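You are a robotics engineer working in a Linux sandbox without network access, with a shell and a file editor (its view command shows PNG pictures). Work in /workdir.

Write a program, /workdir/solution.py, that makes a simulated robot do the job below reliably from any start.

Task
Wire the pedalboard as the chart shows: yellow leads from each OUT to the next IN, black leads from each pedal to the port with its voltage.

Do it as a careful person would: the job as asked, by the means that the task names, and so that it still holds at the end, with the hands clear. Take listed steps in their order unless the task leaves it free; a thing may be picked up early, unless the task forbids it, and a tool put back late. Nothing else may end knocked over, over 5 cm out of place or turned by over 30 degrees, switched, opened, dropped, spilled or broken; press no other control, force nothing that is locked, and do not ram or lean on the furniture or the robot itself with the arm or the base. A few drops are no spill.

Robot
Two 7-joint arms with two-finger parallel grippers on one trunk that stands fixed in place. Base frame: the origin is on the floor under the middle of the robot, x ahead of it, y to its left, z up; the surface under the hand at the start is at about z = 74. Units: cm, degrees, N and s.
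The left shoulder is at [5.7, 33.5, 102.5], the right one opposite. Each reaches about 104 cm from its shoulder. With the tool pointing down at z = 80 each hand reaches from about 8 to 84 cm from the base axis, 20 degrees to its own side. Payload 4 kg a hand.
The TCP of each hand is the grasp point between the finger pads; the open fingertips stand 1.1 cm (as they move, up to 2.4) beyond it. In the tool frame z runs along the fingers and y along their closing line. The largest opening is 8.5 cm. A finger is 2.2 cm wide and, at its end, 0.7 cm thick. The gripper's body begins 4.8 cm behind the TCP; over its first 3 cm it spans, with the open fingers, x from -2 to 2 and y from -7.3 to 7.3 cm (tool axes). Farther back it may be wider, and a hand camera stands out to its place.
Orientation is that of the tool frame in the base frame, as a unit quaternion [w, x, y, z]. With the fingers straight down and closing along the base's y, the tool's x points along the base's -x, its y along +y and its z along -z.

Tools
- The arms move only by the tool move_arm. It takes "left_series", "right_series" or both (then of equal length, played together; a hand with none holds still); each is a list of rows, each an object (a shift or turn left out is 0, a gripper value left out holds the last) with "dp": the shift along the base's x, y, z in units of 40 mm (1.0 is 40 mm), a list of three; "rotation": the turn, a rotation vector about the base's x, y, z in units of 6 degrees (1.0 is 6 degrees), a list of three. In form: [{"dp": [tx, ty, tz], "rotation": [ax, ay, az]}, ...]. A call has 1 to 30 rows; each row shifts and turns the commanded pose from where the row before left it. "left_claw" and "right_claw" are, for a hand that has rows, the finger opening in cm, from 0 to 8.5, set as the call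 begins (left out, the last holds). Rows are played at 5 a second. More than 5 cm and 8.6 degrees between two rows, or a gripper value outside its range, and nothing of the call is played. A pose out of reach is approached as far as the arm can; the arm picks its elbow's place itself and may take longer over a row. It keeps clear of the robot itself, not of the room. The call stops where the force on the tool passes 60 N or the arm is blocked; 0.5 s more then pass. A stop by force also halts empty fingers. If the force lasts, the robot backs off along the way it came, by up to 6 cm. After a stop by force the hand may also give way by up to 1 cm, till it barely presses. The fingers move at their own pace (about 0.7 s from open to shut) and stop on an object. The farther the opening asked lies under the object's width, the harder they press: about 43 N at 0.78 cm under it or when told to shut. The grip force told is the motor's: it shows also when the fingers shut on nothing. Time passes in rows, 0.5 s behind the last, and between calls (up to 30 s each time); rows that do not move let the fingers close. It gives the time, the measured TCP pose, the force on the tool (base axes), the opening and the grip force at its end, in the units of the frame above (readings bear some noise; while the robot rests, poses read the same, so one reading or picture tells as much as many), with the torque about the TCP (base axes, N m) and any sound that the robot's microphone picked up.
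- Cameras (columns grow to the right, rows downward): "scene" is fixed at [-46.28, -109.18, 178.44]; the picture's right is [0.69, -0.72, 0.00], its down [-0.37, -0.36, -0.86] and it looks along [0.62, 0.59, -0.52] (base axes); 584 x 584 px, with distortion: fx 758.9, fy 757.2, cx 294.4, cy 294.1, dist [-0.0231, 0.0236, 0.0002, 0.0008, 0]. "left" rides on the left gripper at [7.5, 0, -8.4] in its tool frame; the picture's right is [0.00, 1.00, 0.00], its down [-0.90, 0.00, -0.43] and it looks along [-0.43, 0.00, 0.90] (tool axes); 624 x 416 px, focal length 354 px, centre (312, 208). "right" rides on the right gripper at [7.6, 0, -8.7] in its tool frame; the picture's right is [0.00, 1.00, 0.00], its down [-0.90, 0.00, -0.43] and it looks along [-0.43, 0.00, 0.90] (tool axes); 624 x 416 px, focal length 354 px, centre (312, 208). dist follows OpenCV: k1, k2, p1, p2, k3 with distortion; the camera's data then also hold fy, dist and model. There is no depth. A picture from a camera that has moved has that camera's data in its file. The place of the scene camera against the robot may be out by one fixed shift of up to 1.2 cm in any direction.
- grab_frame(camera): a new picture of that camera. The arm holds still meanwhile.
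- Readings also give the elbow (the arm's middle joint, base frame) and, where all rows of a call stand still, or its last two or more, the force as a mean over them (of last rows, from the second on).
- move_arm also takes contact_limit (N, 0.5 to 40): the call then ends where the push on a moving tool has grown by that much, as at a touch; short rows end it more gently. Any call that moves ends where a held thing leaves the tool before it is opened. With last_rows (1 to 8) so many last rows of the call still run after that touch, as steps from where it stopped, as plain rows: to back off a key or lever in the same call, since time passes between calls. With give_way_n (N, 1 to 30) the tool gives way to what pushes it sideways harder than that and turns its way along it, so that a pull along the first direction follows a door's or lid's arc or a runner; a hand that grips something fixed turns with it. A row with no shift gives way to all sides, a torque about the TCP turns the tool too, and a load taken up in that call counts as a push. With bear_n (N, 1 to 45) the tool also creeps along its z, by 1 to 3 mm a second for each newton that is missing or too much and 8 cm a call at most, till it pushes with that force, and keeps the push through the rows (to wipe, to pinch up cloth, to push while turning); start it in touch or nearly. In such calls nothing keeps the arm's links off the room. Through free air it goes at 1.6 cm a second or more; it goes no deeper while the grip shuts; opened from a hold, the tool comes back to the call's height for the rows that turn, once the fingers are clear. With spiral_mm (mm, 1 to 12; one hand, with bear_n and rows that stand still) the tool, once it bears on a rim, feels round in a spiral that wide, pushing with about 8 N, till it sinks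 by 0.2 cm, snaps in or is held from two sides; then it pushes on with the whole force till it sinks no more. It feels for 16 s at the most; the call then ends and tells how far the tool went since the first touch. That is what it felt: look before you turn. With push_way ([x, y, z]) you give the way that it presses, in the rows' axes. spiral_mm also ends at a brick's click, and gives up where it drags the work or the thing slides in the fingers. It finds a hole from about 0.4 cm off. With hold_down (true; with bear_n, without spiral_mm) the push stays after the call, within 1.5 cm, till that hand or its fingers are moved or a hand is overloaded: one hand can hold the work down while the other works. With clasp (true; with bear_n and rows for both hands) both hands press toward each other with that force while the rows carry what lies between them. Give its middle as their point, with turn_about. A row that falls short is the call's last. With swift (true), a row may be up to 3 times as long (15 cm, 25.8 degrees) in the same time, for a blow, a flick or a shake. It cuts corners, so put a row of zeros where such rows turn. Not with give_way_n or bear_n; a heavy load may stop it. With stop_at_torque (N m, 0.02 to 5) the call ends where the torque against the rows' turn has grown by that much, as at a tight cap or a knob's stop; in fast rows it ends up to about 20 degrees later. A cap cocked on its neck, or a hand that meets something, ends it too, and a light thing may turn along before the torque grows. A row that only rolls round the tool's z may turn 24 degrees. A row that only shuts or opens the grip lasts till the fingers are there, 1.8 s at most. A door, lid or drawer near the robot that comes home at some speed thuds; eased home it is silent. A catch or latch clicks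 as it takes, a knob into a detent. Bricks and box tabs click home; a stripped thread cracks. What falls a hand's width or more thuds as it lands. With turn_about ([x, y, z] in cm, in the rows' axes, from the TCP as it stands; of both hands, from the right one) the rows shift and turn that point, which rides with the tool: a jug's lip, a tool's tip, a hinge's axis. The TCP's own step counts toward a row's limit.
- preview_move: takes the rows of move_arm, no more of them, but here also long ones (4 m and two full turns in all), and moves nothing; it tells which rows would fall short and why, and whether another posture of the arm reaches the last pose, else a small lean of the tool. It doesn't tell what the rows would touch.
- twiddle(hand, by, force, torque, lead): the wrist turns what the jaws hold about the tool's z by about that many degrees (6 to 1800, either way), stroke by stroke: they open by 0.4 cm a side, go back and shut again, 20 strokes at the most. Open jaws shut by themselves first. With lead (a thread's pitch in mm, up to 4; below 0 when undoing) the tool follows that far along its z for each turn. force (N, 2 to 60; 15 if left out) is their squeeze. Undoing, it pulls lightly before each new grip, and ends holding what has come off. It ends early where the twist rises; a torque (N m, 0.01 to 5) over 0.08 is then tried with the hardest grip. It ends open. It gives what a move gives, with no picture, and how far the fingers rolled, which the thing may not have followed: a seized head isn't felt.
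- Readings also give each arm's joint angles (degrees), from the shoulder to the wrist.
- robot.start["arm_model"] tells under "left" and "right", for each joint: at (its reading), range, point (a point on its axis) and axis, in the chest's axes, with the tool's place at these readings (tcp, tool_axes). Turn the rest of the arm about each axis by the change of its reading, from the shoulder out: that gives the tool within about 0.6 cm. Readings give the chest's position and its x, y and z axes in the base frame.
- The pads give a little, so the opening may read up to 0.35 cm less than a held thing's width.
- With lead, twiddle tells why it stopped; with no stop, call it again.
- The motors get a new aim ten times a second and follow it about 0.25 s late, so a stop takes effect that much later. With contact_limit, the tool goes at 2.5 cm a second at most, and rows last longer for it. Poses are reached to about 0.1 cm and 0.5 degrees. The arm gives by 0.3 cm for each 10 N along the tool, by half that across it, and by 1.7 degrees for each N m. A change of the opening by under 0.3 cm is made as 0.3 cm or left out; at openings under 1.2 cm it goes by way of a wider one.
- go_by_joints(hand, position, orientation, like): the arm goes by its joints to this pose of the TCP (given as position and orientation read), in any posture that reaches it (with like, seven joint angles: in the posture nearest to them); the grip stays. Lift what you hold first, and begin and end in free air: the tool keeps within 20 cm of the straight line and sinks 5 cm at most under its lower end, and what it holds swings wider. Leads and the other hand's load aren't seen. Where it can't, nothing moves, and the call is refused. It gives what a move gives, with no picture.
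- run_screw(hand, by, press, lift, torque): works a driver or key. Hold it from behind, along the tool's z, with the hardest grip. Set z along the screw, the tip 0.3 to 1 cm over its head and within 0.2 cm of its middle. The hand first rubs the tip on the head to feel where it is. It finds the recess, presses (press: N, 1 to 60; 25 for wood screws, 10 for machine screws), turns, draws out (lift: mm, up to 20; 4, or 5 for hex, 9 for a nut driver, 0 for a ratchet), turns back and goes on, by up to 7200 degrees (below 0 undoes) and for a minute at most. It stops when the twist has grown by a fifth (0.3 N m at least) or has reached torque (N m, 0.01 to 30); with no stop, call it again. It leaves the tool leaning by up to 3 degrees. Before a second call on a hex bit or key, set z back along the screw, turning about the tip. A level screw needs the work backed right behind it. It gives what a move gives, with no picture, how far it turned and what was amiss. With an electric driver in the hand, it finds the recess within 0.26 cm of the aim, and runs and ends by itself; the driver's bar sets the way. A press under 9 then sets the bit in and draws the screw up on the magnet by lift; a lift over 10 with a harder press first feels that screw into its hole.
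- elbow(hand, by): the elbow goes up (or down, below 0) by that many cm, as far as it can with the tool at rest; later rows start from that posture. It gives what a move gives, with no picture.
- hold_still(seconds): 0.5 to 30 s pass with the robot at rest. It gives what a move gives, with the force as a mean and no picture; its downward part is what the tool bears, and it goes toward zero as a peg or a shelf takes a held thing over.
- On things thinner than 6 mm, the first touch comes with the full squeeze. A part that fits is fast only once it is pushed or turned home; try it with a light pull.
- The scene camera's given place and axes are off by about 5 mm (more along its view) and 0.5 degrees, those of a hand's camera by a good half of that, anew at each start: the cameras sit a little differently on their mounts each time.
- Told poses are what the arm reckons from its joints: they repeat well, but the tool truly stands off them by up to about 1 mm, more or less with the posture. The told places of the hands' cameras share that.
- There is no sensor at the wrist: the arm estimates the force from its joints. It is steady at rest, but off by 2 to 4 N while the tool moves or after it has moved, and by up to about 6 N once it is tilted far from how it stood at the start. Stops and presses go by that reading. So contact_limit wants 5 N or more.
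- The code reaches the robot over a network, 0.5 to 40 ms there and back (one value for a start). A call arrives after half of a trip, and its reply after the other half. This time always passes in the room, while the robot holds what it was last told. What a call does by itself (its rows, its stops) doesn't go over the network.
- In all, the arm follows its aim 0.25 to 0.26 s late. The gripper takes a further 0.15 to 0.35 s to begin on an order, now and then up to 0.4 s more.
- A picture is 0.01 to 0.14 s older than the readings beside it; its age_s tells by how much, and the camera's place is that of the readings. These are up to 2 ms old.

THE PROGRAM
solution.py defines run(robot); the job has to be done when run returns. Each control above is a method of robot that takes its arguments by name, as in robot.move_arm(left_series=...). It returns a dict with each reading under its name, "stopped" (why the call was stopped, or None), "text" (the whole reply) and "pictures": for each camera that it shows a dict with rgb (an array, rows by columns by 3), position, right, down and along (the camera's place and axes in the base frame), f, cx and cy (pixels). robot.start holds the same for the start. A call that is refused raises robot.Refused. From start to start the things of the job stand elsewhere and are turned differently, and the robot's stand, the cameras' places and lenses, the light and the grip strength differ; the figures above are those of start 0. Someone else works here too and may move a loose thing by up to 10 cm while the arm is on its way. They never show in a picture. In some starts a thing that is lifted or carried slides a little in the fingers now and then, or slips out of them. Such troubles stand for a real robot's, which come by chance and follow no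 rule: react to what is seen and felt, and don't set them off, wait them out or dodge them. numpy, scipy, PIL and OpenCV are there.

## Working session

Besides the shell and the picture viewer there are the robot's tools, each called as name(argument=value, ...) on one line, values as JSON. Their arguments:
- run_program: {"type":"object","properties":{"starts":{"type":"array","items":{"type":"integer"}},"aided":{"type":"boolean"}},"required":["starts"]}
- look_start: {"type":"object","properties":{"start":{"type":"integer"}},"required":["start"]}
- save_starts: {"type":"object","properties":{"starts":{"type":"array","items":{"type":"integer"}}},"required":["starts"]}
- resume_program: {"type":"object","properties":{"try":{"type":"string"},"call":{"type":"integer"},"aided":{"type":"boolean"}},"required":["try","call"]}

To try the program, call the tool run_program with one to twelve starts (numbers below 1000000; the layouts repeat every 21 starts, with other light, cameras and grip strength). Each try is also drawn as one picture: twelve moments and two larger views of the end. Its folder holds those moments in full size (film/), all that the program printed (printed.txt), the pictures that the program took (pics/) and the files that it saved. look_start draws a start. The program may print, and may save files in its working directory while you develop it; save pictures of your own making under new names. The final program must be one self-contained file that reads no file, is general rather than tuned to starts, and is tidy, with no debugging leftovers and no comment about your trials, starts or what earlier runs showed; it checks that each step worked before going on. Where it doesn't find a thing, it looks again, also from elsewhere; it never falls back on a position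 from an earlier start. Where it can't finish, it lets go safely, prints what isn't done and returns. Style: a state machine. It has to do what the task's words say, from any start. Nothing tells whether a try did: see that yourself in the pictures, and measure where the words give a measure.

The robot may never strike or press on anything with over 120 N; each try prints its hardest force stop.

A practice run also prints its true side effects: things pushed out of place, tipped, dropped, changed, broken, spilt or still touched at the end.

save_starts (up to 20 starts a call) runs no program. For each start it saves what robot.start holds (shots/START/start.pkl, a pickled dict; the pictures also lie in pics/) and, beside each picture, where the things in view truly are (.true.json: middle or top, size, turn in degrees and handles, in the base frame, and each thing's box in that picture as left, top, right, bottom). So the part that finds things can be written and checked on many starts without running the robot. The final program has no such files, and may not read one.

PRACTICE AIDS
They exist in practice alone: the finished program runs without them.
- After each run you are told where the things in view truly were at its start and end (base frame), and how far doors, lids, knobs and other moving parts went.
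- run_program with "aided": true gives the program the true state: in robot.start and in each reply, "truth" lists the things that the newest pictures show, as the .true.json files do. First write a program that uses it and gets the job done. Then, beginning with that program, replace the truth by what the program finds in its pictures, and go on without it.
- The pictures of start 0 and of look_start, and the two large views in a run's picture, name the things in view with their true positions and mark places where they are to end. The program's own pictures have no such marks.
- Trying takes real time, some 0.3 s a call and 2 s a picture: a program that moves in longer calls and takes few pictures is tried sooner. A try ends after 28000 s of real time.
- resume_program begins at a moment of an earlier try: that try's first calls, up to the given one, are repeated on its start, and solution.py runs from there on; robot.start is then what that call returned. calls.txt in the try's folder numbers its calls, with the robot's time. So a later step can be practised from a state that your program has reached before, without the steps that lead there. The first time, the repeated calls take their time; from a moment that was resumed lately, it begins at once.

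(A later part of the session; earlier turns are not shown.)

```bash
cd /workdir; ls; ls runs | tail; wc -l src/*; cat src/a_head.py src/b_geom.py src/c_arms.py
```

```text
__pycache__
dev
log.txt
pics
runs
shots
solution.py
src
start0
tmp
023_start65
023_start68
023_start70
023_start71
023_start73
023_start75
023_start80
023_start82
024_start126
025_start147
    25 src/a_head.py
   168 src/b_geom.py
   242 src/c_arms.py
   264 src/d_board.py
   387 src/e_leads.py
   576 src/f_plan.py
   437 src/g_job.py
  2099 total
"""Wire a pedalboard: patch leads along the chart's signal chain, power leads to the matching ports.

The program is a state machine (see Job). It finds the board, calibrates the hand cameras on its
sockets and reads their labels and the chart. Then it surveys the leads and moves one plug at a time,
checking each step, until every link is made. Lengths are in cm, angles in degrees, forces in N.
Places are given in the board's frame: u into the sockets, v to the left along them, h over the table.
"""
import itertools
import math
from dataclasses import dataclass, replace
from enum import Enum, auto
from functools import cached_property

import cv2
import numpy as np
from scipy.ndimage import median_filter
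from scipy.optimize import least_squares
from scipy.spatial import cKDTree
from scipy.spatial.transform import Rotation

HANDS = ("left", "right")
SIDE = {"left": 1.0, "right": -1.0}
INWARD, LEFTWARD, UP = np.eye(3)
ROUGH_TABLE_Z = 74.0


# ---------------------------------------------------------------- geometry

def heading(yaw, pitch=0.0):
    """Unit vector(s) that point along yaw and rise by pitch."""
    yaw, pitch = np.broadcast_arrays(np.radians(yaw), np.radians(pitch))
    return np.stack([np.cos(yaw) * np.cos(pitch), np.sin(yaw) * np.cos(pitch), np.sin(pitch)], -1)


def bearing(vector):
    return np.degrees(np.arctan2(vector[..., 1], vector[..., 0]))


def wrap(angle, around=0.0):
    return around + (angle - around + 180.0) % 360.0 - 180.0


def unit(vector):
    return vector / np.maximum(np.linalg.norm(vector, axis=-1, keepdims=True), 1e-9)


def gap(a, b):
    """Level distance between points."""
    return np.linalg.norm((np.asarray(a) - np.asarray(b))[..., :2], axis=-1)


def lifted(points, height):
    """The points at another height."""
    return points + (height - points[..., 2:]) * UP


def grid(corner, down, across, rows, columns):
    """Points in rows and columns on a plane."""
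    return corner + np.arange(rows)[:, None, None] * down + np.arange(columns)[None, :, None] * across


def peak_offset(before, peak, after):
    """Where a parabola through three samples peaks, from the middle one."""
    return 0.5 * (before - after) / min(before - 2 * peak + after, -1e-9)


FINGERS_DOWN = np.diag([-1.0, 1.0, -1.0])


@dataclass(frozen=True)
class Pose:
    """A TCP pose: fingers down and leaning toward yaw by tilt, camera behind; roll leans the wrist right."""
    place: np.ndarray
    yaw: float = 0.0
    tilt: float = 0.0
    roll: float = 0.0

    @classmethod
    def of(cls, place, axes):
        yaw, roll, pitch = Rotation.from_matrix(axes @ FINGERS_DOWN).as_euler("ZXY", degrees=True)
        return cls(np.array(place, float), yaw, -pitch, roll)

    @cached_property
    def axes(self):
        return Rotation.from_euler("ZXY", [self.yaw, self.roll, -self.tilt], degrees=True).as_matrix() @ FINGERS_DOWN

    @property
    def angles(self):
        return np.array([self.yaw, self.tilt, self.roll])

    def shifted(self, by):
        return replace(self, place=self.place + by)

    def at_height(self, height):
        return replace(self, place=lifted(self.place, height))

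    def toward(self, other, share):
        return Pose(self.place + share * (other.place - self.place),
                    *(self.angles + share * (other.angles - self.angles)))


@dataclass
class Frame:
    """Where the board's frame stands in the base frame, as one arm reckons it."""
    origin: np.ndarray
    yaw: float

    @property
    def axes(self):
        return np.array([heading(self.yaw), heading(self.yaw + 90.0), UP])

    def base(self, points):
        return self.origin + np.asarray(points, float) @ self.axes

    def local(self, points):
        return (np.asarray(points, float) - self.origin) @ self.axes.T


# ---------------------------------------------------------------- pictures

OPEN_FINGERTIPS = np.array([[0.81, -4.26, 1.26], [0.81, 4.26, 1.26]])     # their inner corners, in the tool frame


class Picture:
    """A picture of a hand camera, with the camera's place in the board's frame."""

    def __init__(self, hand, data, opening, tool, frame, mount):
        self.hand, self.opening, self.tool = hand, opening, tool
        self.rgb = np.asarray(data["rgb"], np.float32)
        self.told_eye = np.array(data["position"], float)
        self.told_axes = np.array([data["right"], data["down"], data["along"]], float)
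        self.focal = float(data["f"])
        self.centre = np.array([data["cx"], data["cy"]]) - 0.5
        self.locate(frame, mount)

    def locate(self, frame, mount):
        """Place the camera; mount is its correction (shift, turn) in its own axes."""
        self.eye = frame.local(self.told_eye + mount[:3] @ self.told_axes)
        self.axes = Rotation.from_rotvec(mount[3:], degrees=True).as_matrix() @ self.told_axes @ frame.axes.T
        self.fingertips = frame.local(self.tool[0] + OPEN_FINGERTIPS @ self.tool[1].T)

    def project(self, points):
        seen = (points - self.eye) @ self.axes.T
        return seen[..., :2] / np.maximum(seen[..., 2:], 1e-3) * self.focal + self.centre

    def ground(self, pixels, height):
        """Where the rays of pixels reach a height."""
        rays = (pixels - self.centre) / self.focal @ self.axes[:2] + self.axes[2]
        return self.eye + rays * (height - self.eye[2]) / np.minimum(rays[..., 2:], -1e-3)

    def sample(self, image, points):
        """The image's values at a grid (rows by columns) of points."""
        pixels = np.clip(self.project(points), -9, 9999).astype(np.float32)
        return cv2.remap(image, pixels, None, cv2.INTER_LINEAR, borderMode=cv2.BORDER_REPLICATE)

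    def shows(self, points):
        """Whether points lie inside the picture and clear of the hand's own fingers."""
        pixels = self.project(points)
        column, row = pixels[..., 0], pixels[..., 1]
        inside = (column > 2) & (row > 2) & (column < self.rgb.shape[1] - 3) & (row < self.rgb.shape[0] - 3)
        aside = np.abs(column - self.centre[0])
        fingertip = 14.5 * self.opening
        return inside & ((row < 238 + 0.35 * np.maximum(aside - fingertip - 60, 0)) | (aside < 0.8 * fingertip - 8))


def sight_fingertips(pictures):
    """The pixels of the open fingertips' inner corners, which stay dark in all of a hand's pictures; or None."""
    def dark_length(strip):
        strip = strip.mean(1)
        return ((strip[-2:].mean() - strip) / (strip[-2:].mean() - strip[:2].mean())).sum() - 0.5

    brightest, corner, pixels = np.max([picture.rgb.max(-1) for picture in pictures], axis=0), np.ones((24, 24), np.float32), []
    corner[8:, :16] = 0.0
    for columns in (np.arange(140, 250), np.arange(483, 373, -1)):
        part = np.minimum(brightest[220:320, columns], np.median(brightest[220:320, columns]))
        _, match, _, (left, top) = cv2.minMaxLoc(cv2.matchTemplate(part, corner, cv2.TM_CCOEFF_NORMED))
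        if match < 0.75:
            return None
        part = part[top:top + 24, left:left + 24]
        pixels.append([np.interp(left + 11 + dark_length(part[13:24, 11:23].T), range(len(columns)), columns),
                       220 + top + 12 - dark_length(part[12:2:-1, 3:11])])
    return np.array(pixels)


BOX_HUES = {"red": (0.0, 10.0), "brown": (19.0, 9.0), "green": (140.0, 35.0), "blue": (220.0, 25.0)}      # middle, range


def colour_masks(rgb):
    """Where a picture has the colour of each box on the board, whatever the light's cast."""
    balanced = rgb / np.percentile(rgb[::4, ::4], 85, axis=(0, 1)).astype(np.float32)
    hue, saturation, value = cv2.split(cv2.cvtColor(balanced, cv2.COLOR_RGB2HSV))
    return {box: (np.abs(wrap(hue - middle)) < within) & (saturation > 0.33) & (value > 0.2)
            for box, (middle, within) in BOX_HUES.items()}


# ---------------------------------------------------------------- the arms

FAST, TURN_PACE = 4.5, 7.5          # cm and degrees for one row
ARM_GIVE = 0.055                    # cm for each N of push
WRIST_BACK = 30.95                  # from the TCP to the wrist's centre
WRIST_REACH = (25.5, 71.5)          # from the shoulder
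CAMERA_PLACE, CAMERA_PITCH = np.array([7.5, 0.0, -8.4]), 25.5
SWING_H = 36.0                      # an arm changes its posture with the TCP this high
LEAST_LEEWAY, AMPLE_LEEWAY = 3.0, 12.0
WORK_POSTURE = [-56, 39, -92, 91, -140, -94, -36]       # elbow out, wrist free to turn both ways


def other(hand):
    return HANDS[hand == "left"]


def in_steps(path, pace, turn_pace):
    """Poses in even steps through those of a path."""
    poses = path[:1]
    for now, goal in zip(path, path[1:]):
        count = math.ceil(max(np.linalg.norm(goal.place - now.place) / pace,
                              np.linalg.norm(goal.angles - now.angles) / turn_pace, 1e-3))
        poses += [now.toward(goal, (step + 1) / count) for step in range(count)]
    return poses


class Snagged(Exception):
    """A hand was stopped by a force that nothing it did should cause."""

    def __init__(self, hand):
        self.hand = hand


class Chain:
    """A model of one arm's joints; like the robot, it follows a path with the least joint motion."""

    def __init__(self, model, chest):
        self.zero, self.limits = np.array(model["at"]), np.array(model["range"])
        self.points, self.axes = np.array(model["point"]) + chest, unit(np.array(model["axis"]))
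        self.tcp, self.tool_axes = np.array(model["tcp"]) + chest, np.array(model["tool_axes"]).T

    def tool(self, joints):
        """The TCP's place and axes in the base frame, and how each joint shifts and turns it."""
        turn, shift, points, axes = np.eye(3), np.zeros(3), [], []
        bends = Rotation.from_rotvec(self.axes * (joints - self.zero)[:, None], degrees=True).as_matrix()
        for point, axis, bend in zip(self.points, self.axes, bends):
            points.append(turn @ point + shift)
            axes.append(turn @ axis)
            shift, turn = shift + turn @ (point - bend @ point), turn @ bend
        place = turn @ self.tcp + shift
        return place, turn @ self.tool_axes, np.hstack([np.cross(axes, place - points), WRIST_BACK * np.array(axes)]).T

    def solve(self, joints, place, axes):
        """The posture nearest to the given one that has the tool at a pose close by."""
        for _ in range(3):
            now, now_axes, effect = self.tool(joints)
            error = np.append(place - now, WRIST_BACK * Rotation.from_matrix(axes @ now_axes.T).as_rotvec())
            joints = joints + np.degrees(effect.T @ np.linalg.solve(effect @ effect.T + 4 * np.eye(6), error))
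        return joints

    def swings(self, joints):
        """The posture, and others with the elbow swung either way while the tool stays."""
        place, axes, _ = self.tool(joints)
        yield joints
        for sign in (1.0, -1.0):
            swung, way = joints, sign * np.linalg.svd(self.tool(joints)[2])[2][-1]
            for _ in range(6):
                free = np.linalg.svd(self.tool(swung)[2])[2][-1]
                way = free * np.sign(free @ way)
                swung = self.solve(swung + 22.0 * way, place, axes)
                yield swung

    def variants(self, joints):
        """The swings of a posture, each also with the shoulder, the wrist or both bent the other way."""
        for swung, shoulder, wrist in itertools.product(self.swings(joints), (0, 1), (0, 1)):
            yield wrap(swung * [1, 1 - 2 * shoulder, 1, 1, 1, 1 - 2 * wrist, 1]
                       + 180.0 * np.array([shoulder, 0, shoulder, 0, wrist, 0, wrist]))

    def follow(self, joints, poses):
        """The postures along poses."""
        return np.array([joints := self.solve(joints, place, axes) for place, axes in poses])

    def leeway(self, joints, poses):
        """How many degrees the arm keeps from its limits, its dead points and a low elbow along poses."""
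        postures = self.follow(joints, poses)
        to_limits = np.delete(np.minimum(postures - self.limits[:, 0], self.limits[:, 1] - postures), 3, axis=1)
        shoulder, wrist = np.abs(postures[:, [1, 5]].T)
        return min(to_limits.min(), shoulder.min(), postures[:, 3].min() + 4.0, wrist.min() + 4.0, 112.0 - shoulder.max())


class Arms:
    """The robot's controls, in the board's frame."""

    def __init__(self, robot):
        self.robot = robot
        self.reading = dict(robot.start)
        self.frames = {hand: Frame(ROUGH_TABLE_Z * UP, 0.0) for hand in HANDS}
        self.mounts = {hand: np.zeros(6) for hand in HANDS}
        self.chains = {hand: Chain(robot.start["arm_model"][hand], robot.start["chest position"]) for hand in HANDS}
        self.sounds, self.stop = [], ""

    def call(self, control, **arguments):
        """Use one of the robot's controls and keep its readings; False if it was refused or stopped."""
        try:
            reply = getattr(self.robot, control)(**arguments)
        except self.robot.Refused:
            return False
        self.reading.update(reply)
        self.sounds += [line for line in reply["text"].splitlines() if line.startswith("heard")]
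        self.stop = reply.get("stopped") or ""
        if "passed its limit" in self.stop:
            raise Snagged("left" if "left hand" in self.stop else "right")
        return not self.stop

    def heard(self, sound):
        """Whether that sound came since it was last asked for."""
        before = len(self.sounds)
        self.sounds = [line for line in self.sounds if sound not in line]
        return len(self.sounds) < before

    def tool(self, hand):
        """The TCP's place and axes in the base frame."""
        w, x, y, z = self.reading[hand + "_orientation"]
        return np.array(self.reading[hand + "_position"]), Rotation.from_quat([x, y, z, w]).as_matrix()

    def pose(self, hand):
        return self.local(hand, *self.tool(hand))

    def local(self, hand, place, axes):
        """The pose for a place and axes in the base frame."""
        return Pose.of(self.frames[hand].local(place), self.frames[hand].axes @ axes)

    def based(self, hand, *path):
        """Places and axes in the base frame, in coarse steps along a path."""
        frame = self.frames[hand]
        return [(frame.base(pose.place), frame.axes.T @ pose.axes) for pose in in_steps(list(path), 7.0, 20.0)]

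    def opening(self, hand):
        return self.reading[hand + "_opening"]

    def shoulder(self, hand):
        return self.frames[hand].local(self.chains[hand].points[1])

    def rest(self, hand):
        """A pose out of the other arm's way."""
        frame = self.frames[hand]
        return Pose(frame.local([42.0, SIDE[hand] * 44.0, 110.0]), -frame.yaw, 5.0)

    def picture(self, hand):
        self.call("grab_frame", camera=hand)
        return Picture(hand, self.reading["pictures"][hand], self.opening(hand), self.tool(hand),
                       self.frames[hand], self.mounts[hand])

    def slack(self, hand, places, ways):
        """How far the wrist stays inside its reach with the TCP at places and the fingers along ways."""
        distance = np.linalg.norm(places - WRIST_BACK * ways - self.shoulder(hand), axis=-1)
        return np.minimum(distance - WRIST_REACH[0], WRIST_REACH[1] - distance)

    def within_reach(self, hand, pose):
        return self.slack(hand, pose.place, pose.axes[:, 2]) > 1.0 and abs(pose.yaw) < 170.0

    def rows(self, hand, path, pace, turn_pace=TURN_PACE):
        """Rows that take the hand from where it is along a path."""
        axes, poses = self.frames[hand].axes, in_steps([self.pose(hand), *path], pace, turn_pace)
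        return [{"dp": ((b.place - a.place) @ axes / 4).tolist(),
                 "rotation": (Rotation.from_matrix(b.axes @ a.axes.T).as_rotvec(degrees=True) @ axes / 6).tolist()}
                for a, b in zip(poses, poses[1:])]

    @staticmethod
    def series(rows):
        """Each hand's rows as the arguments of as many calls as they need."""
        count = max(map(len, rows.values()))
        return [{hand + "_series": (own + [{}] * count)[first:min(first + 30, count)] for hand, own in rows.items()}
                for first in range(0, count, 30)]

    def play(self, rows, **options):
        """Play each hand's rows together; False if a call was stopped."""
        return all(self.call("move_arm", **series, **options) for series in self.series(rows))

    def move(self, paths, pace=FAST, **options):
        """Move the hands along their paths; True if each got to its end."""
        return (self.play({hand: self.rows(hand, path, pace) for hand, path in paths.items()}, **options)
                and all(np.linalg.norm(self.pose(hand).place - path[-1].place) < 1.0 for hand, path in paths.items()))

    def nudge(self, hand, shift, steps=1, **options):
        """Shift the hand's aim, whatever holds the hand off it."""
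        return self.play({hand: [{"dp": (shift @ self.frames[hand].axes / 4 / steps).tolist()}] * steps}, **options)

    def press(self, hand, force, path=(), **options):
        """Push toward the sockets with a force, while the hand goes slowly along a path."""
        return self.play({hand: self.rows(hand, path, 1.0, 2.6) or [{}] * 3},
                         bear_n=force, push_way=self.frames[hand].axes[0].tolist(), **options)

    def ease_off(self, hand):
        """Take most of a push toward the sockets off the hand."""
        load = -self.frames[hand].axes[0] @ self.reading[hand + "_force"]
        if load > 6.0:
            self.nudge(hand, (3.0 - load) * ARM_GIVE * INWARD)

    def grip(self, hand, opening):
        self.play({hand: [{}]}, **{hand + "_claw": float(opening)})

    def take_work_posture(self, hand):
        """Go by the joints to a high pose from which the wrist can turn both ways."""
        return any(self.call("go_by_joints", hand=hand, position=[x, SIDE[hand] * y, z], orientation=[0, 0, 1, 0],
                             like=WORK_POSTURE) for x, y, z in ((44.0, 36.0, 106.0), (42.0, 30.0, 110.0), (38.0, 42.0, 112.0)))

    def take_posture_for(self, hand, path):
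        """Change a raised arm's posture, if need be, where it is or over a path's start; False if none follows the path."""
        chain, here, joints = self.chains[hand], self.pose(hand), np.array(self.reading[hand + "_joint angles"])
        present = chain.leeway(joints, self.based(hand, here, *path))
        if present > AMPLE_LEEWAY:
            return True
        options = []
        for start in (here, path[0].at_height(SWING_H)):
            poses = self.based(hand, start, *path)
            for posture in chain.variants(chain.follow(joints, self.based(hand, here, start))[-1]):
                leeway = chain.leeway(posture, poses)
                gain = min(leeway, AMPLE_LEEWAY + 4.0) - np.abs(posture - joints).sum() / 100.0
                if leeway > LEAST_LEEWAY and (gain > present + 2.0 or present <= LEAST_LEEWAY):
                    options.append((gain, posture, *poses[0]))
        for _, posture, place, axes in sorted(options, key=lambda option: -option[0])[:8]:
            x, y, z, w = Rotation.from_matrix(axes).as_quat().tolist()
            if self.call("go_by_joints", hand=hand, position=place.tolist(), orientation=[w, x, y, z], like=posture.tolist()):
                return True
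        return present > LEAST_LEEWAY

    def prepare(self, paths):
        """Get the raised arms ready for their paths; False if they can't follow them."""
        if not all(self.take_posture_for(hand, path) for hand, path in paths.items()):
            return False
        rows = {hand: self.rows(hand, path, pace=40.0, turn_pace=45.0) for hand, path in paths.items()}
        return self.call("preview_move", **self.series(rows)[0]) and "fall short" not in self.reading["text"]


def viewpoint(target, yaw, tilt, distance, below=0.0):
    """The pose that has a target at a distance from the camera, so many degrees nearer than the picture's middle."""
    pose = Pose(np.zeros(3), yaw, tilt)
    ray = heading(yaw, tilt + CAMERA_PITCH - below - 90.0)
    return pose.shifted(target - distance * ray - pose.axes @ CAMERA_PLACE)
```

```bash
cd /workdir; cat src/d_board.py
```

```text
# ---------------------------------------------------------------- the board and the chart

PEDALS, SUPPLY, AMP = ("red", "blue", "green"), "grey", "brown"
FRONT_COLOURS = {"red": (1.0, 0.31, 0.22), "blue": (0.45, 0.65, 1.0), "green": (0.53, 1.0, 0.51),
                 "grey": (1.0, 0.93, 0.84), "brown": (1.0, 0.61, 0.35)}
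BOARD_H, SOCKET_H = 2.2, 4.1


def box_feet(picture):
    """Points where a coloured box stands on the black board."""
    value = picture.rgb.max(-1)
    coloured = np.any(list(colour_masks(picture.rgb).values()), axis=0)
    solid = cv2.erode(coloured.astype(np.uint8), np.ones((2, 5), np.uint8)) > 0
    feet = solid[7:] & coloured[5:-2] & ~coloured[4:-3] & (value[1:-6] < 0.5 * value[7:])
    rows, columns = np.nonzero(feet)
    points = picture.ground(np.stack([columns, rows + 4.5], -1), BOARD_H)
    return points[picture.shows(points) & (gap(points, picture.eye) < 90)]


def rough_board(pictures):
    """The board's frame (in the pictures' frame) from the line of the boxes' fronts, or None."""
    points = np.vstack([box_feet(picture) for picture in pictures])
    if len(points) < 60:
        return None
    lines = []
    for yaw in np.arange(-85.0, 85.0):
        counts, edges = np.histogram(points @ heading(yaw), np.arange(-50.0, 200.0, 0.5))
        counts = np.convolve(counts, [1, 2, 2, 2, 1], "same")
        lines.append((counts.max(), yaw, edges[counts.argmax()] + 0.25))
    _, yaw, distance = max(lines)
    points = points[np.abs(points @ heading(yaw) - distance) < 1.5]
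    along = points @ heading(yaw + 90.0)
    first, last = np.percentile(along, [2, 98])
    if len(points) < 60 or last - first < 35:
        return None
    slope, distance = np.polyfit(along, points @ heading(yaw), 1)
    middle = (first + last) / 2
    return Frame((distance + slope * middle) * heading(yaw) + middle * heading(yaw + 90.0),
                 yaw - math.degrees(math.atan(slope)))


# The printed labels, one character for 0.125 cm.
VOLTAGES = ("9V", "12V", "18V")
LABEL_NAMES = ("IN", "OUT") + VOLTAGES
LABEL_PRINT = """\
                      |                      |                      |                      |                      |
      .. .+   +.      |  .++.  ..   ......++ |      +++ .+.  .+.    |   .+.   ++. ..   ..  |   .+.  .+++ ++   ++  |
      ++ +#+  #.      | +#++#+ .#   #++++#++.|     +#+#+.#+  +#     |  .##.  #++#..#.  ++  |  +##. .#++#..#.  ++  |
      ++ ++#. #.      | #+  .#..#   ++  +#   |     ++ .#.++  ++     |  ..#.  .  ++ #. .#.  |  ..#. .#. +. +. .#.  |
      ++ ++++ #.      |.#.   ++.#   #+  +#   |     ++.+#..#..#.     |    #.    .#. ++ .#   |    #.  ++++  ++ ++   |
      ++ ++.#.#.      |.#.   ++.#   #+  .#   |     .##+#. +.++      |    #.   +#.  .#.++   |    #+  ++++. .#.+.   |
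      ++ ++ ++#.      | ++  .#..#. .#.  .#   |      . +#  ++++      |    #.  .#.    +++.   |    ++ .#. ++  +++.   |
      ++ #+ .##.      | .#++#+  +#+#+.  +#   |     +#+#+  .##.      |  ..#+..#+...  +#+    |  .+#++.#++#+  +#+    |
      ++ +.  .+.      |  .++.    .+..   ..   |      +++    +.       |  +++++.+++++  .+.    |  +++++ .++.   .+.    |
                      |                      |                      |                      |                      |"""
FACE_CELL = 0.0625
LABELS = [cv2.resize(np.array([[" .+#".index(mark) for mark in line.split("|")[index]]
                               for line in LABEL_PRINT.splitlines()], np.float32),
                     None, fx=2, fy=2, interpolation=cv2.INTER_CUBIC) for index in range(len(LABEL_NAMES))]
LABEL_RISE = 1.45               # from a socket up to the middle of its label


@dataclass
class Sighting:
    """A socket in one picture."""
    picture: Picture
    pixel: np.ndarray
    v: float
    box: str
    label_match: np.ndarray

    @property
    def key(self):
        """What tells this socket from the others; a pedal has one power socket, whatever its voltage."""
        label = LABEL_NAMES[self.label_match.argmax()]
        return self.box, "power" if label in VOLTAGES and self.box != SUPPLY else label


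@dataclass(frozen=True)
class Socket:
    box: str
    label: str
    v: float

    def __str__(self):
        return f"{self.box} {self.label}"

    @property
    def mouth(self):
        return np.array([0.0, self.v, SOCKET_H])


def sight_sockets(picture):
    """Dark discs under a label on the boxes' fronts."""
    corner = np.array([0.0, picture.eye[1] + 32.0, SOCKET_H + 4.0])
    points = grid(corner, -FACE_CELL * UP, -FACE_CELL * LEFTWARD, 104, 1024)
    face, shown = picture.sample(picture.rgb, points), picture.shows(points)
    value = face.max(-1)
    radius = np.hypot(*np.mgrid[-10:11, -10:11]) * FACE_CELL
    disc = cv2.matchTemplate(value, np.clip((radius - 0.33) / 0.1 + 0.5, 0, 1).astype(np.float32), cv2.TM_CCOEFF_NORMED)
    disc = np.pad(disc, 10)
    print_match = [np.pad(cv2.matchTemplate(face.min(-1), label, cv2.TM_CCOEFF_NORMED), ((10, 9), (22, 21)))
                   for label in LABELS]
    sightings = []
    for row, column in np.argwhere((disc > 0.6) & (disc == cv2.dilate(disc, np.ones((15, 15), np.uint8)))):
        label_row = row - round(LABEL_RISE / FACE_CELL)
        if label_row < 10 or not shown[label_row - 8:row + 8, max(column - 20, 0):column + 21].all():
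            continue
        match = np.array([scores[label_row - 4:label_row + 5, column - 4:column + 5].max() for scores in print_match])
        colour = np.median(face[row - 6:row + 2, np.r_[column - 10:column - 8, column + 9:column + 11]], axis=(0, 1))
        if match.max() > 0.6 and value[row, column] < 0.7 * colour.max():
            place = (points[row, column] - FACE_CELL * peak_offset(*disc[row - 1:row + 2, column]) * UP
                     - FACE_CELL * peak_offset(*disc[row, column - 1:column + 2]) * LEFTWARD)
            box = min(FRONT_COLOURS, key=lambda name: np.linalg.norm(colour / colour.max() - FRONT_COLOURS[name]))
            sightings.append(Sighting(picture, picture.project(place), place[1], box, match))
    return sightings


MOUNT_SPREAD = np.array([0.4, 0.4, 0.8, 0.4, 0.4, 0.4])
PIXEL_SPREAD, FINGER_SPREAD = 0.3, 0.05
JACK_SPAN = 6.2                 # between a pedal's IN and OUT


def calibrate(arms, pictures):
    """Fit each arm's board frame, its camera's mount and the sockets' places to the pictures.

    Returns {key: (v, summed label match)} for the sockets that fit.
    """
    for picture in pictures:
        picture.locate(arms.frames[picture.hand], arms.mounts[picture.hand])
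    views = [view for view in map(sight_sockets, pictures) if view]
    sightings = [sighting for view in views for sighting in view]
    keys = sorted({sighting.key for sighting in sightings})
    if len(keys) < 4:
        return {}
    which = [[keys.index(sighting.key) for sighting in view] for view in views]
    pixels = np.array([sighting.pixel for sighting in sightings])
    jack_pairs = [(keys.index((pedal, "IN")), keys.index((pedal, "OUT"))) for pedal in PEDALS
                  if (pedal, "IN") in keys and (pedal, "OUT") in keys]

    by_hand = [[picture for picture in pictures if picture.hand == hand] for hand in HANDS]
    fingertips = [(own[0], sight_fingertips(own)) for own in by_hand if own]

    def unpack(values):
        per_hand = dict(zip(HANDS, values[:20].reshape(2, 10)))
        frames = {hand: Frame(arms.frames[hand].base(own[:3]), arms.frames[hand].yaw + own[3])
                  for hand, own in per_hand.items()}
        return frames, {hand: own[4:] for hand, own in per_hand.items()}, values[20:]

    def misfit(values):
        frames, mounts, places = unpack(values)
        mouths = np.outer(places, LEFTWARD) + SOCKET_H * UP
        for picture in pictures:
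            picture.locate(frames[picture.hand], mounts[picture.hand])
        seen = [view[0].picture.project(mouths[indices]) for view, indices in zip(views, which)]
        ties = [(picture.project(picture.fingertips) - corners).ravel() / FINGER_SPREAD
                for picture, corners in fingertips if corners is not None]
        left, right = (frames[hand] for hand in HANDS)
        spans = np.array([abs(places[a] - places[b]) for a, b in jack_pairs])
        return np.concatenate([(np.vstack(seen) - pixels).ravel() / PIXEL_SPREAD, *ties,
                               *(mounts[hand] / MOUNT_SPREAD for hand in HANDS), (spans - JACK_SPAN) / 0.003,
                               (left.origin - right.origin) / 0.3, [(left.yaw - right.yaw) / 0.2, values[1]]])

    guess = np.concatenate([*(np.append(np.zeros(4), arms.mounts[hand]) for hand in HANDS),
                            [np.median([s.v for s in sightings if s.key == key]) for key in keys]])
    fit = least_squares(misfit, guess, loss="soft_l1", f_scale=2.0)
    arms.frames, arms.mounts, places = unpack(fit.x)
    errors = np.linalg.norm(fit.fun[:pixels.size].reshape(-1, 2), axis=1) * PIXEL_SPREAD
    sockets = {}
    for key, v in zip(keys, places):
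        matches = [s.label_match for s, error in zip(sightings, errors) if s.key == key and error < 2.0]
        if matches:
            sockets[key] = v, np.mean(matches, axis=0)
    return sockets


def chart_row(picture):
    """The colours of the chart's row of boxes from left to right, or None."""
    blobs = []
    for colour, mask in colour_masks(picture.rgb).items():
        closed = cv2.morphologyEx(mask.astype(np.uint8), cv2.MORPH_CLOSE, np.ones((9, 9), np.uint8))
        boxes = cv2.connectedComponentsWithStats(closed)[2][1:]
        middles = boxes[:, :2] + boxes[:, 2:4] / 2
        blobs.append([(colour, box[2] * box[3], middle) for box, middle in zip(boxes, middles)
                      if 250 < box[4] < 4000 and picture.ground(middle, 6.0)[0] > 20.0])
    for row in itertools.product(*blobs):
        colours, areas, middles = zip(*sorted(row, key=lambda blob: -blob[2][0]))
        steps = np.diff(middles, axis=0)
        if max(areas) < 3 * min(areas) and np.abs(np.diff(steps, axis=0)).max() < 0.4 * np.abs(steps[:, 0]).min():
            return list(colours)
    return None


def name_sockets(found):
    """The sockets by box and label, each pedal with a voltage of its own; None if any is missing."""
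    wanted = ([(pedal, label) for pedal in PEDALS for label in ("IN", "OUT", "power")]
              + [(SUPPLY, voltage) for voltage in VOLTAGES] + [(AMP, "IN")])
    if any(key not in found for key in wanted):
        return None
    voltages = max(itertools.permutations(VOLTAGES), key=lambda order: sum(
        found[pedal, "power"][1][LABEL_NAMES.index(voltage)] for pedal, voltage in zip(PEDALS, order)))
    return {(box, label): Socket(box, voltages[PEDALS.index(box)] if label == "power" else label, found[box, label][0])
            for box, label in wanted}


class Board:
    """The boxes' shapes around the sockets that were found, and the table's edges."""

    def __init__(self, sockets):
        self.sockets = sockets
        middles = {box: np.mean([socket.v for socket in sockets.values() if socket.box == box]) for box in FRONT_COLOURS}
        self.middle = middles[SUPPLY]
        amp = middles[AMP]
        boxes = [((0, middles[pedal] - 4.6, BOARD_H), (11, middles[pedal] + 4.6, 6.5)) for pedal in PEDALS]
        boxes += [((5, middles[pedal] - 4.0, 6.5), (11, middles[pedal] + 4.0, 8.6)) for pedal in PEDALS]
        boxes += [((0, self.middle - 6.5, BOARD_H), (11, self.middle + 6.5, 6.5)),
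                  ((0, amp - 11.6, BOARD_H), (11, amp + 3.0, 14.6)), ((-1.7, amp - 10.3, 3.5), (0, amp - 4.9, 5.7))]
        right, left = min(low[1] for low, _ in boxes) - 1.4, max(high[1] for _, high in boxes) + 1.4
        boxes += [((-0.4, right, 0.4), (13, left, BOARD_H)), ((3.5, right - 2.6, 0), (9, left + 2.6, 0.8))]
        self.boxes = np.array(boxes, float)
        self.skin = np.vstack([box_skin(low, high) for low, high in self.boxes])
        self.front = self.right = self.left = None
        self.edges_known = False

    def clearance(self, points):
        """How far points are from the nearest box."""
        points = np.asarray(points)[..., None, :]
        outside = np.maximum(np.maximum(self.boxes[:, 0] - points, points - self.boxes[:, 1]), 0.0)
        return np.linalg.norm(outside, axis=-1).min(-1)

    def margin(self, points):
        """How far points are inside the table's edges."""
        u, v = points[..., 0], points[..., 1]
        return np.minimum(u - self.front, np.minimum(v - self.right, self.left - v))

    def find_edges(self, pictures):
        """Measure how far the table goes on; False if the pictures show too little of it."""
        self.front = -10.0 - table_reach(pictures, (-10.0, self.middle - 45.0), -INWARD, 90.0 * LEFTWARD)
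        self.left, self.right = (
            self.middle + side * (30.0 + table_reach(pictures, (-2.0, self.middle + side * 30.0), side * LEFTWARD,
                                                     (self.front + 3.0) * INWARD)) for side in (1.0, -1.0))
        self.edges_known = self.front < -14.0 and self.left - self.right > 90.0
        return self.edges_known


def box_skin(low, high):
    """Points about 1 cm apart on a box's front, top and sides."""
    points = np.stack(np.meshgrid(*(np.linspace(a, b, int(b - a) + 2) for a, b in zip(low, high))), -1).reshape(-1, 3)
    return points[(points[:, :2] == low[:2]).any(1) | (points[:, 1:] == high[1:]).any(1)]


def table_reach(pictures, corner, outward, across):
    """How far outward from a line on the table its colour ends, or the view of it."""
    points = grid(np.append(corner, 0.0), 0.2 * outward, across / 100, 250, 100)
    steps, shown = np.zeros((2, 247, 100), bool)
    for picture in pictures:
        bare = median_filter(picture.sample(picture.rgb, points), size=(21, 1, 1))         # without the leads
        colour, inside = np.log(bare + 5.0), picture.shows(points)
        inside = inside[3:] & inside[:-3]
        steps |= inside & (np.abs(colour[3:] - colour[:-3]).max(-1) > 0.15)
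        shown |= inside
    ends = (steps.sum(1) > 0.8 * shown.sum(1)) | (shown.mean(1) < 0.3)
    return 0.2 * (np.argmax(np.append(ends, True)) + 2)
```

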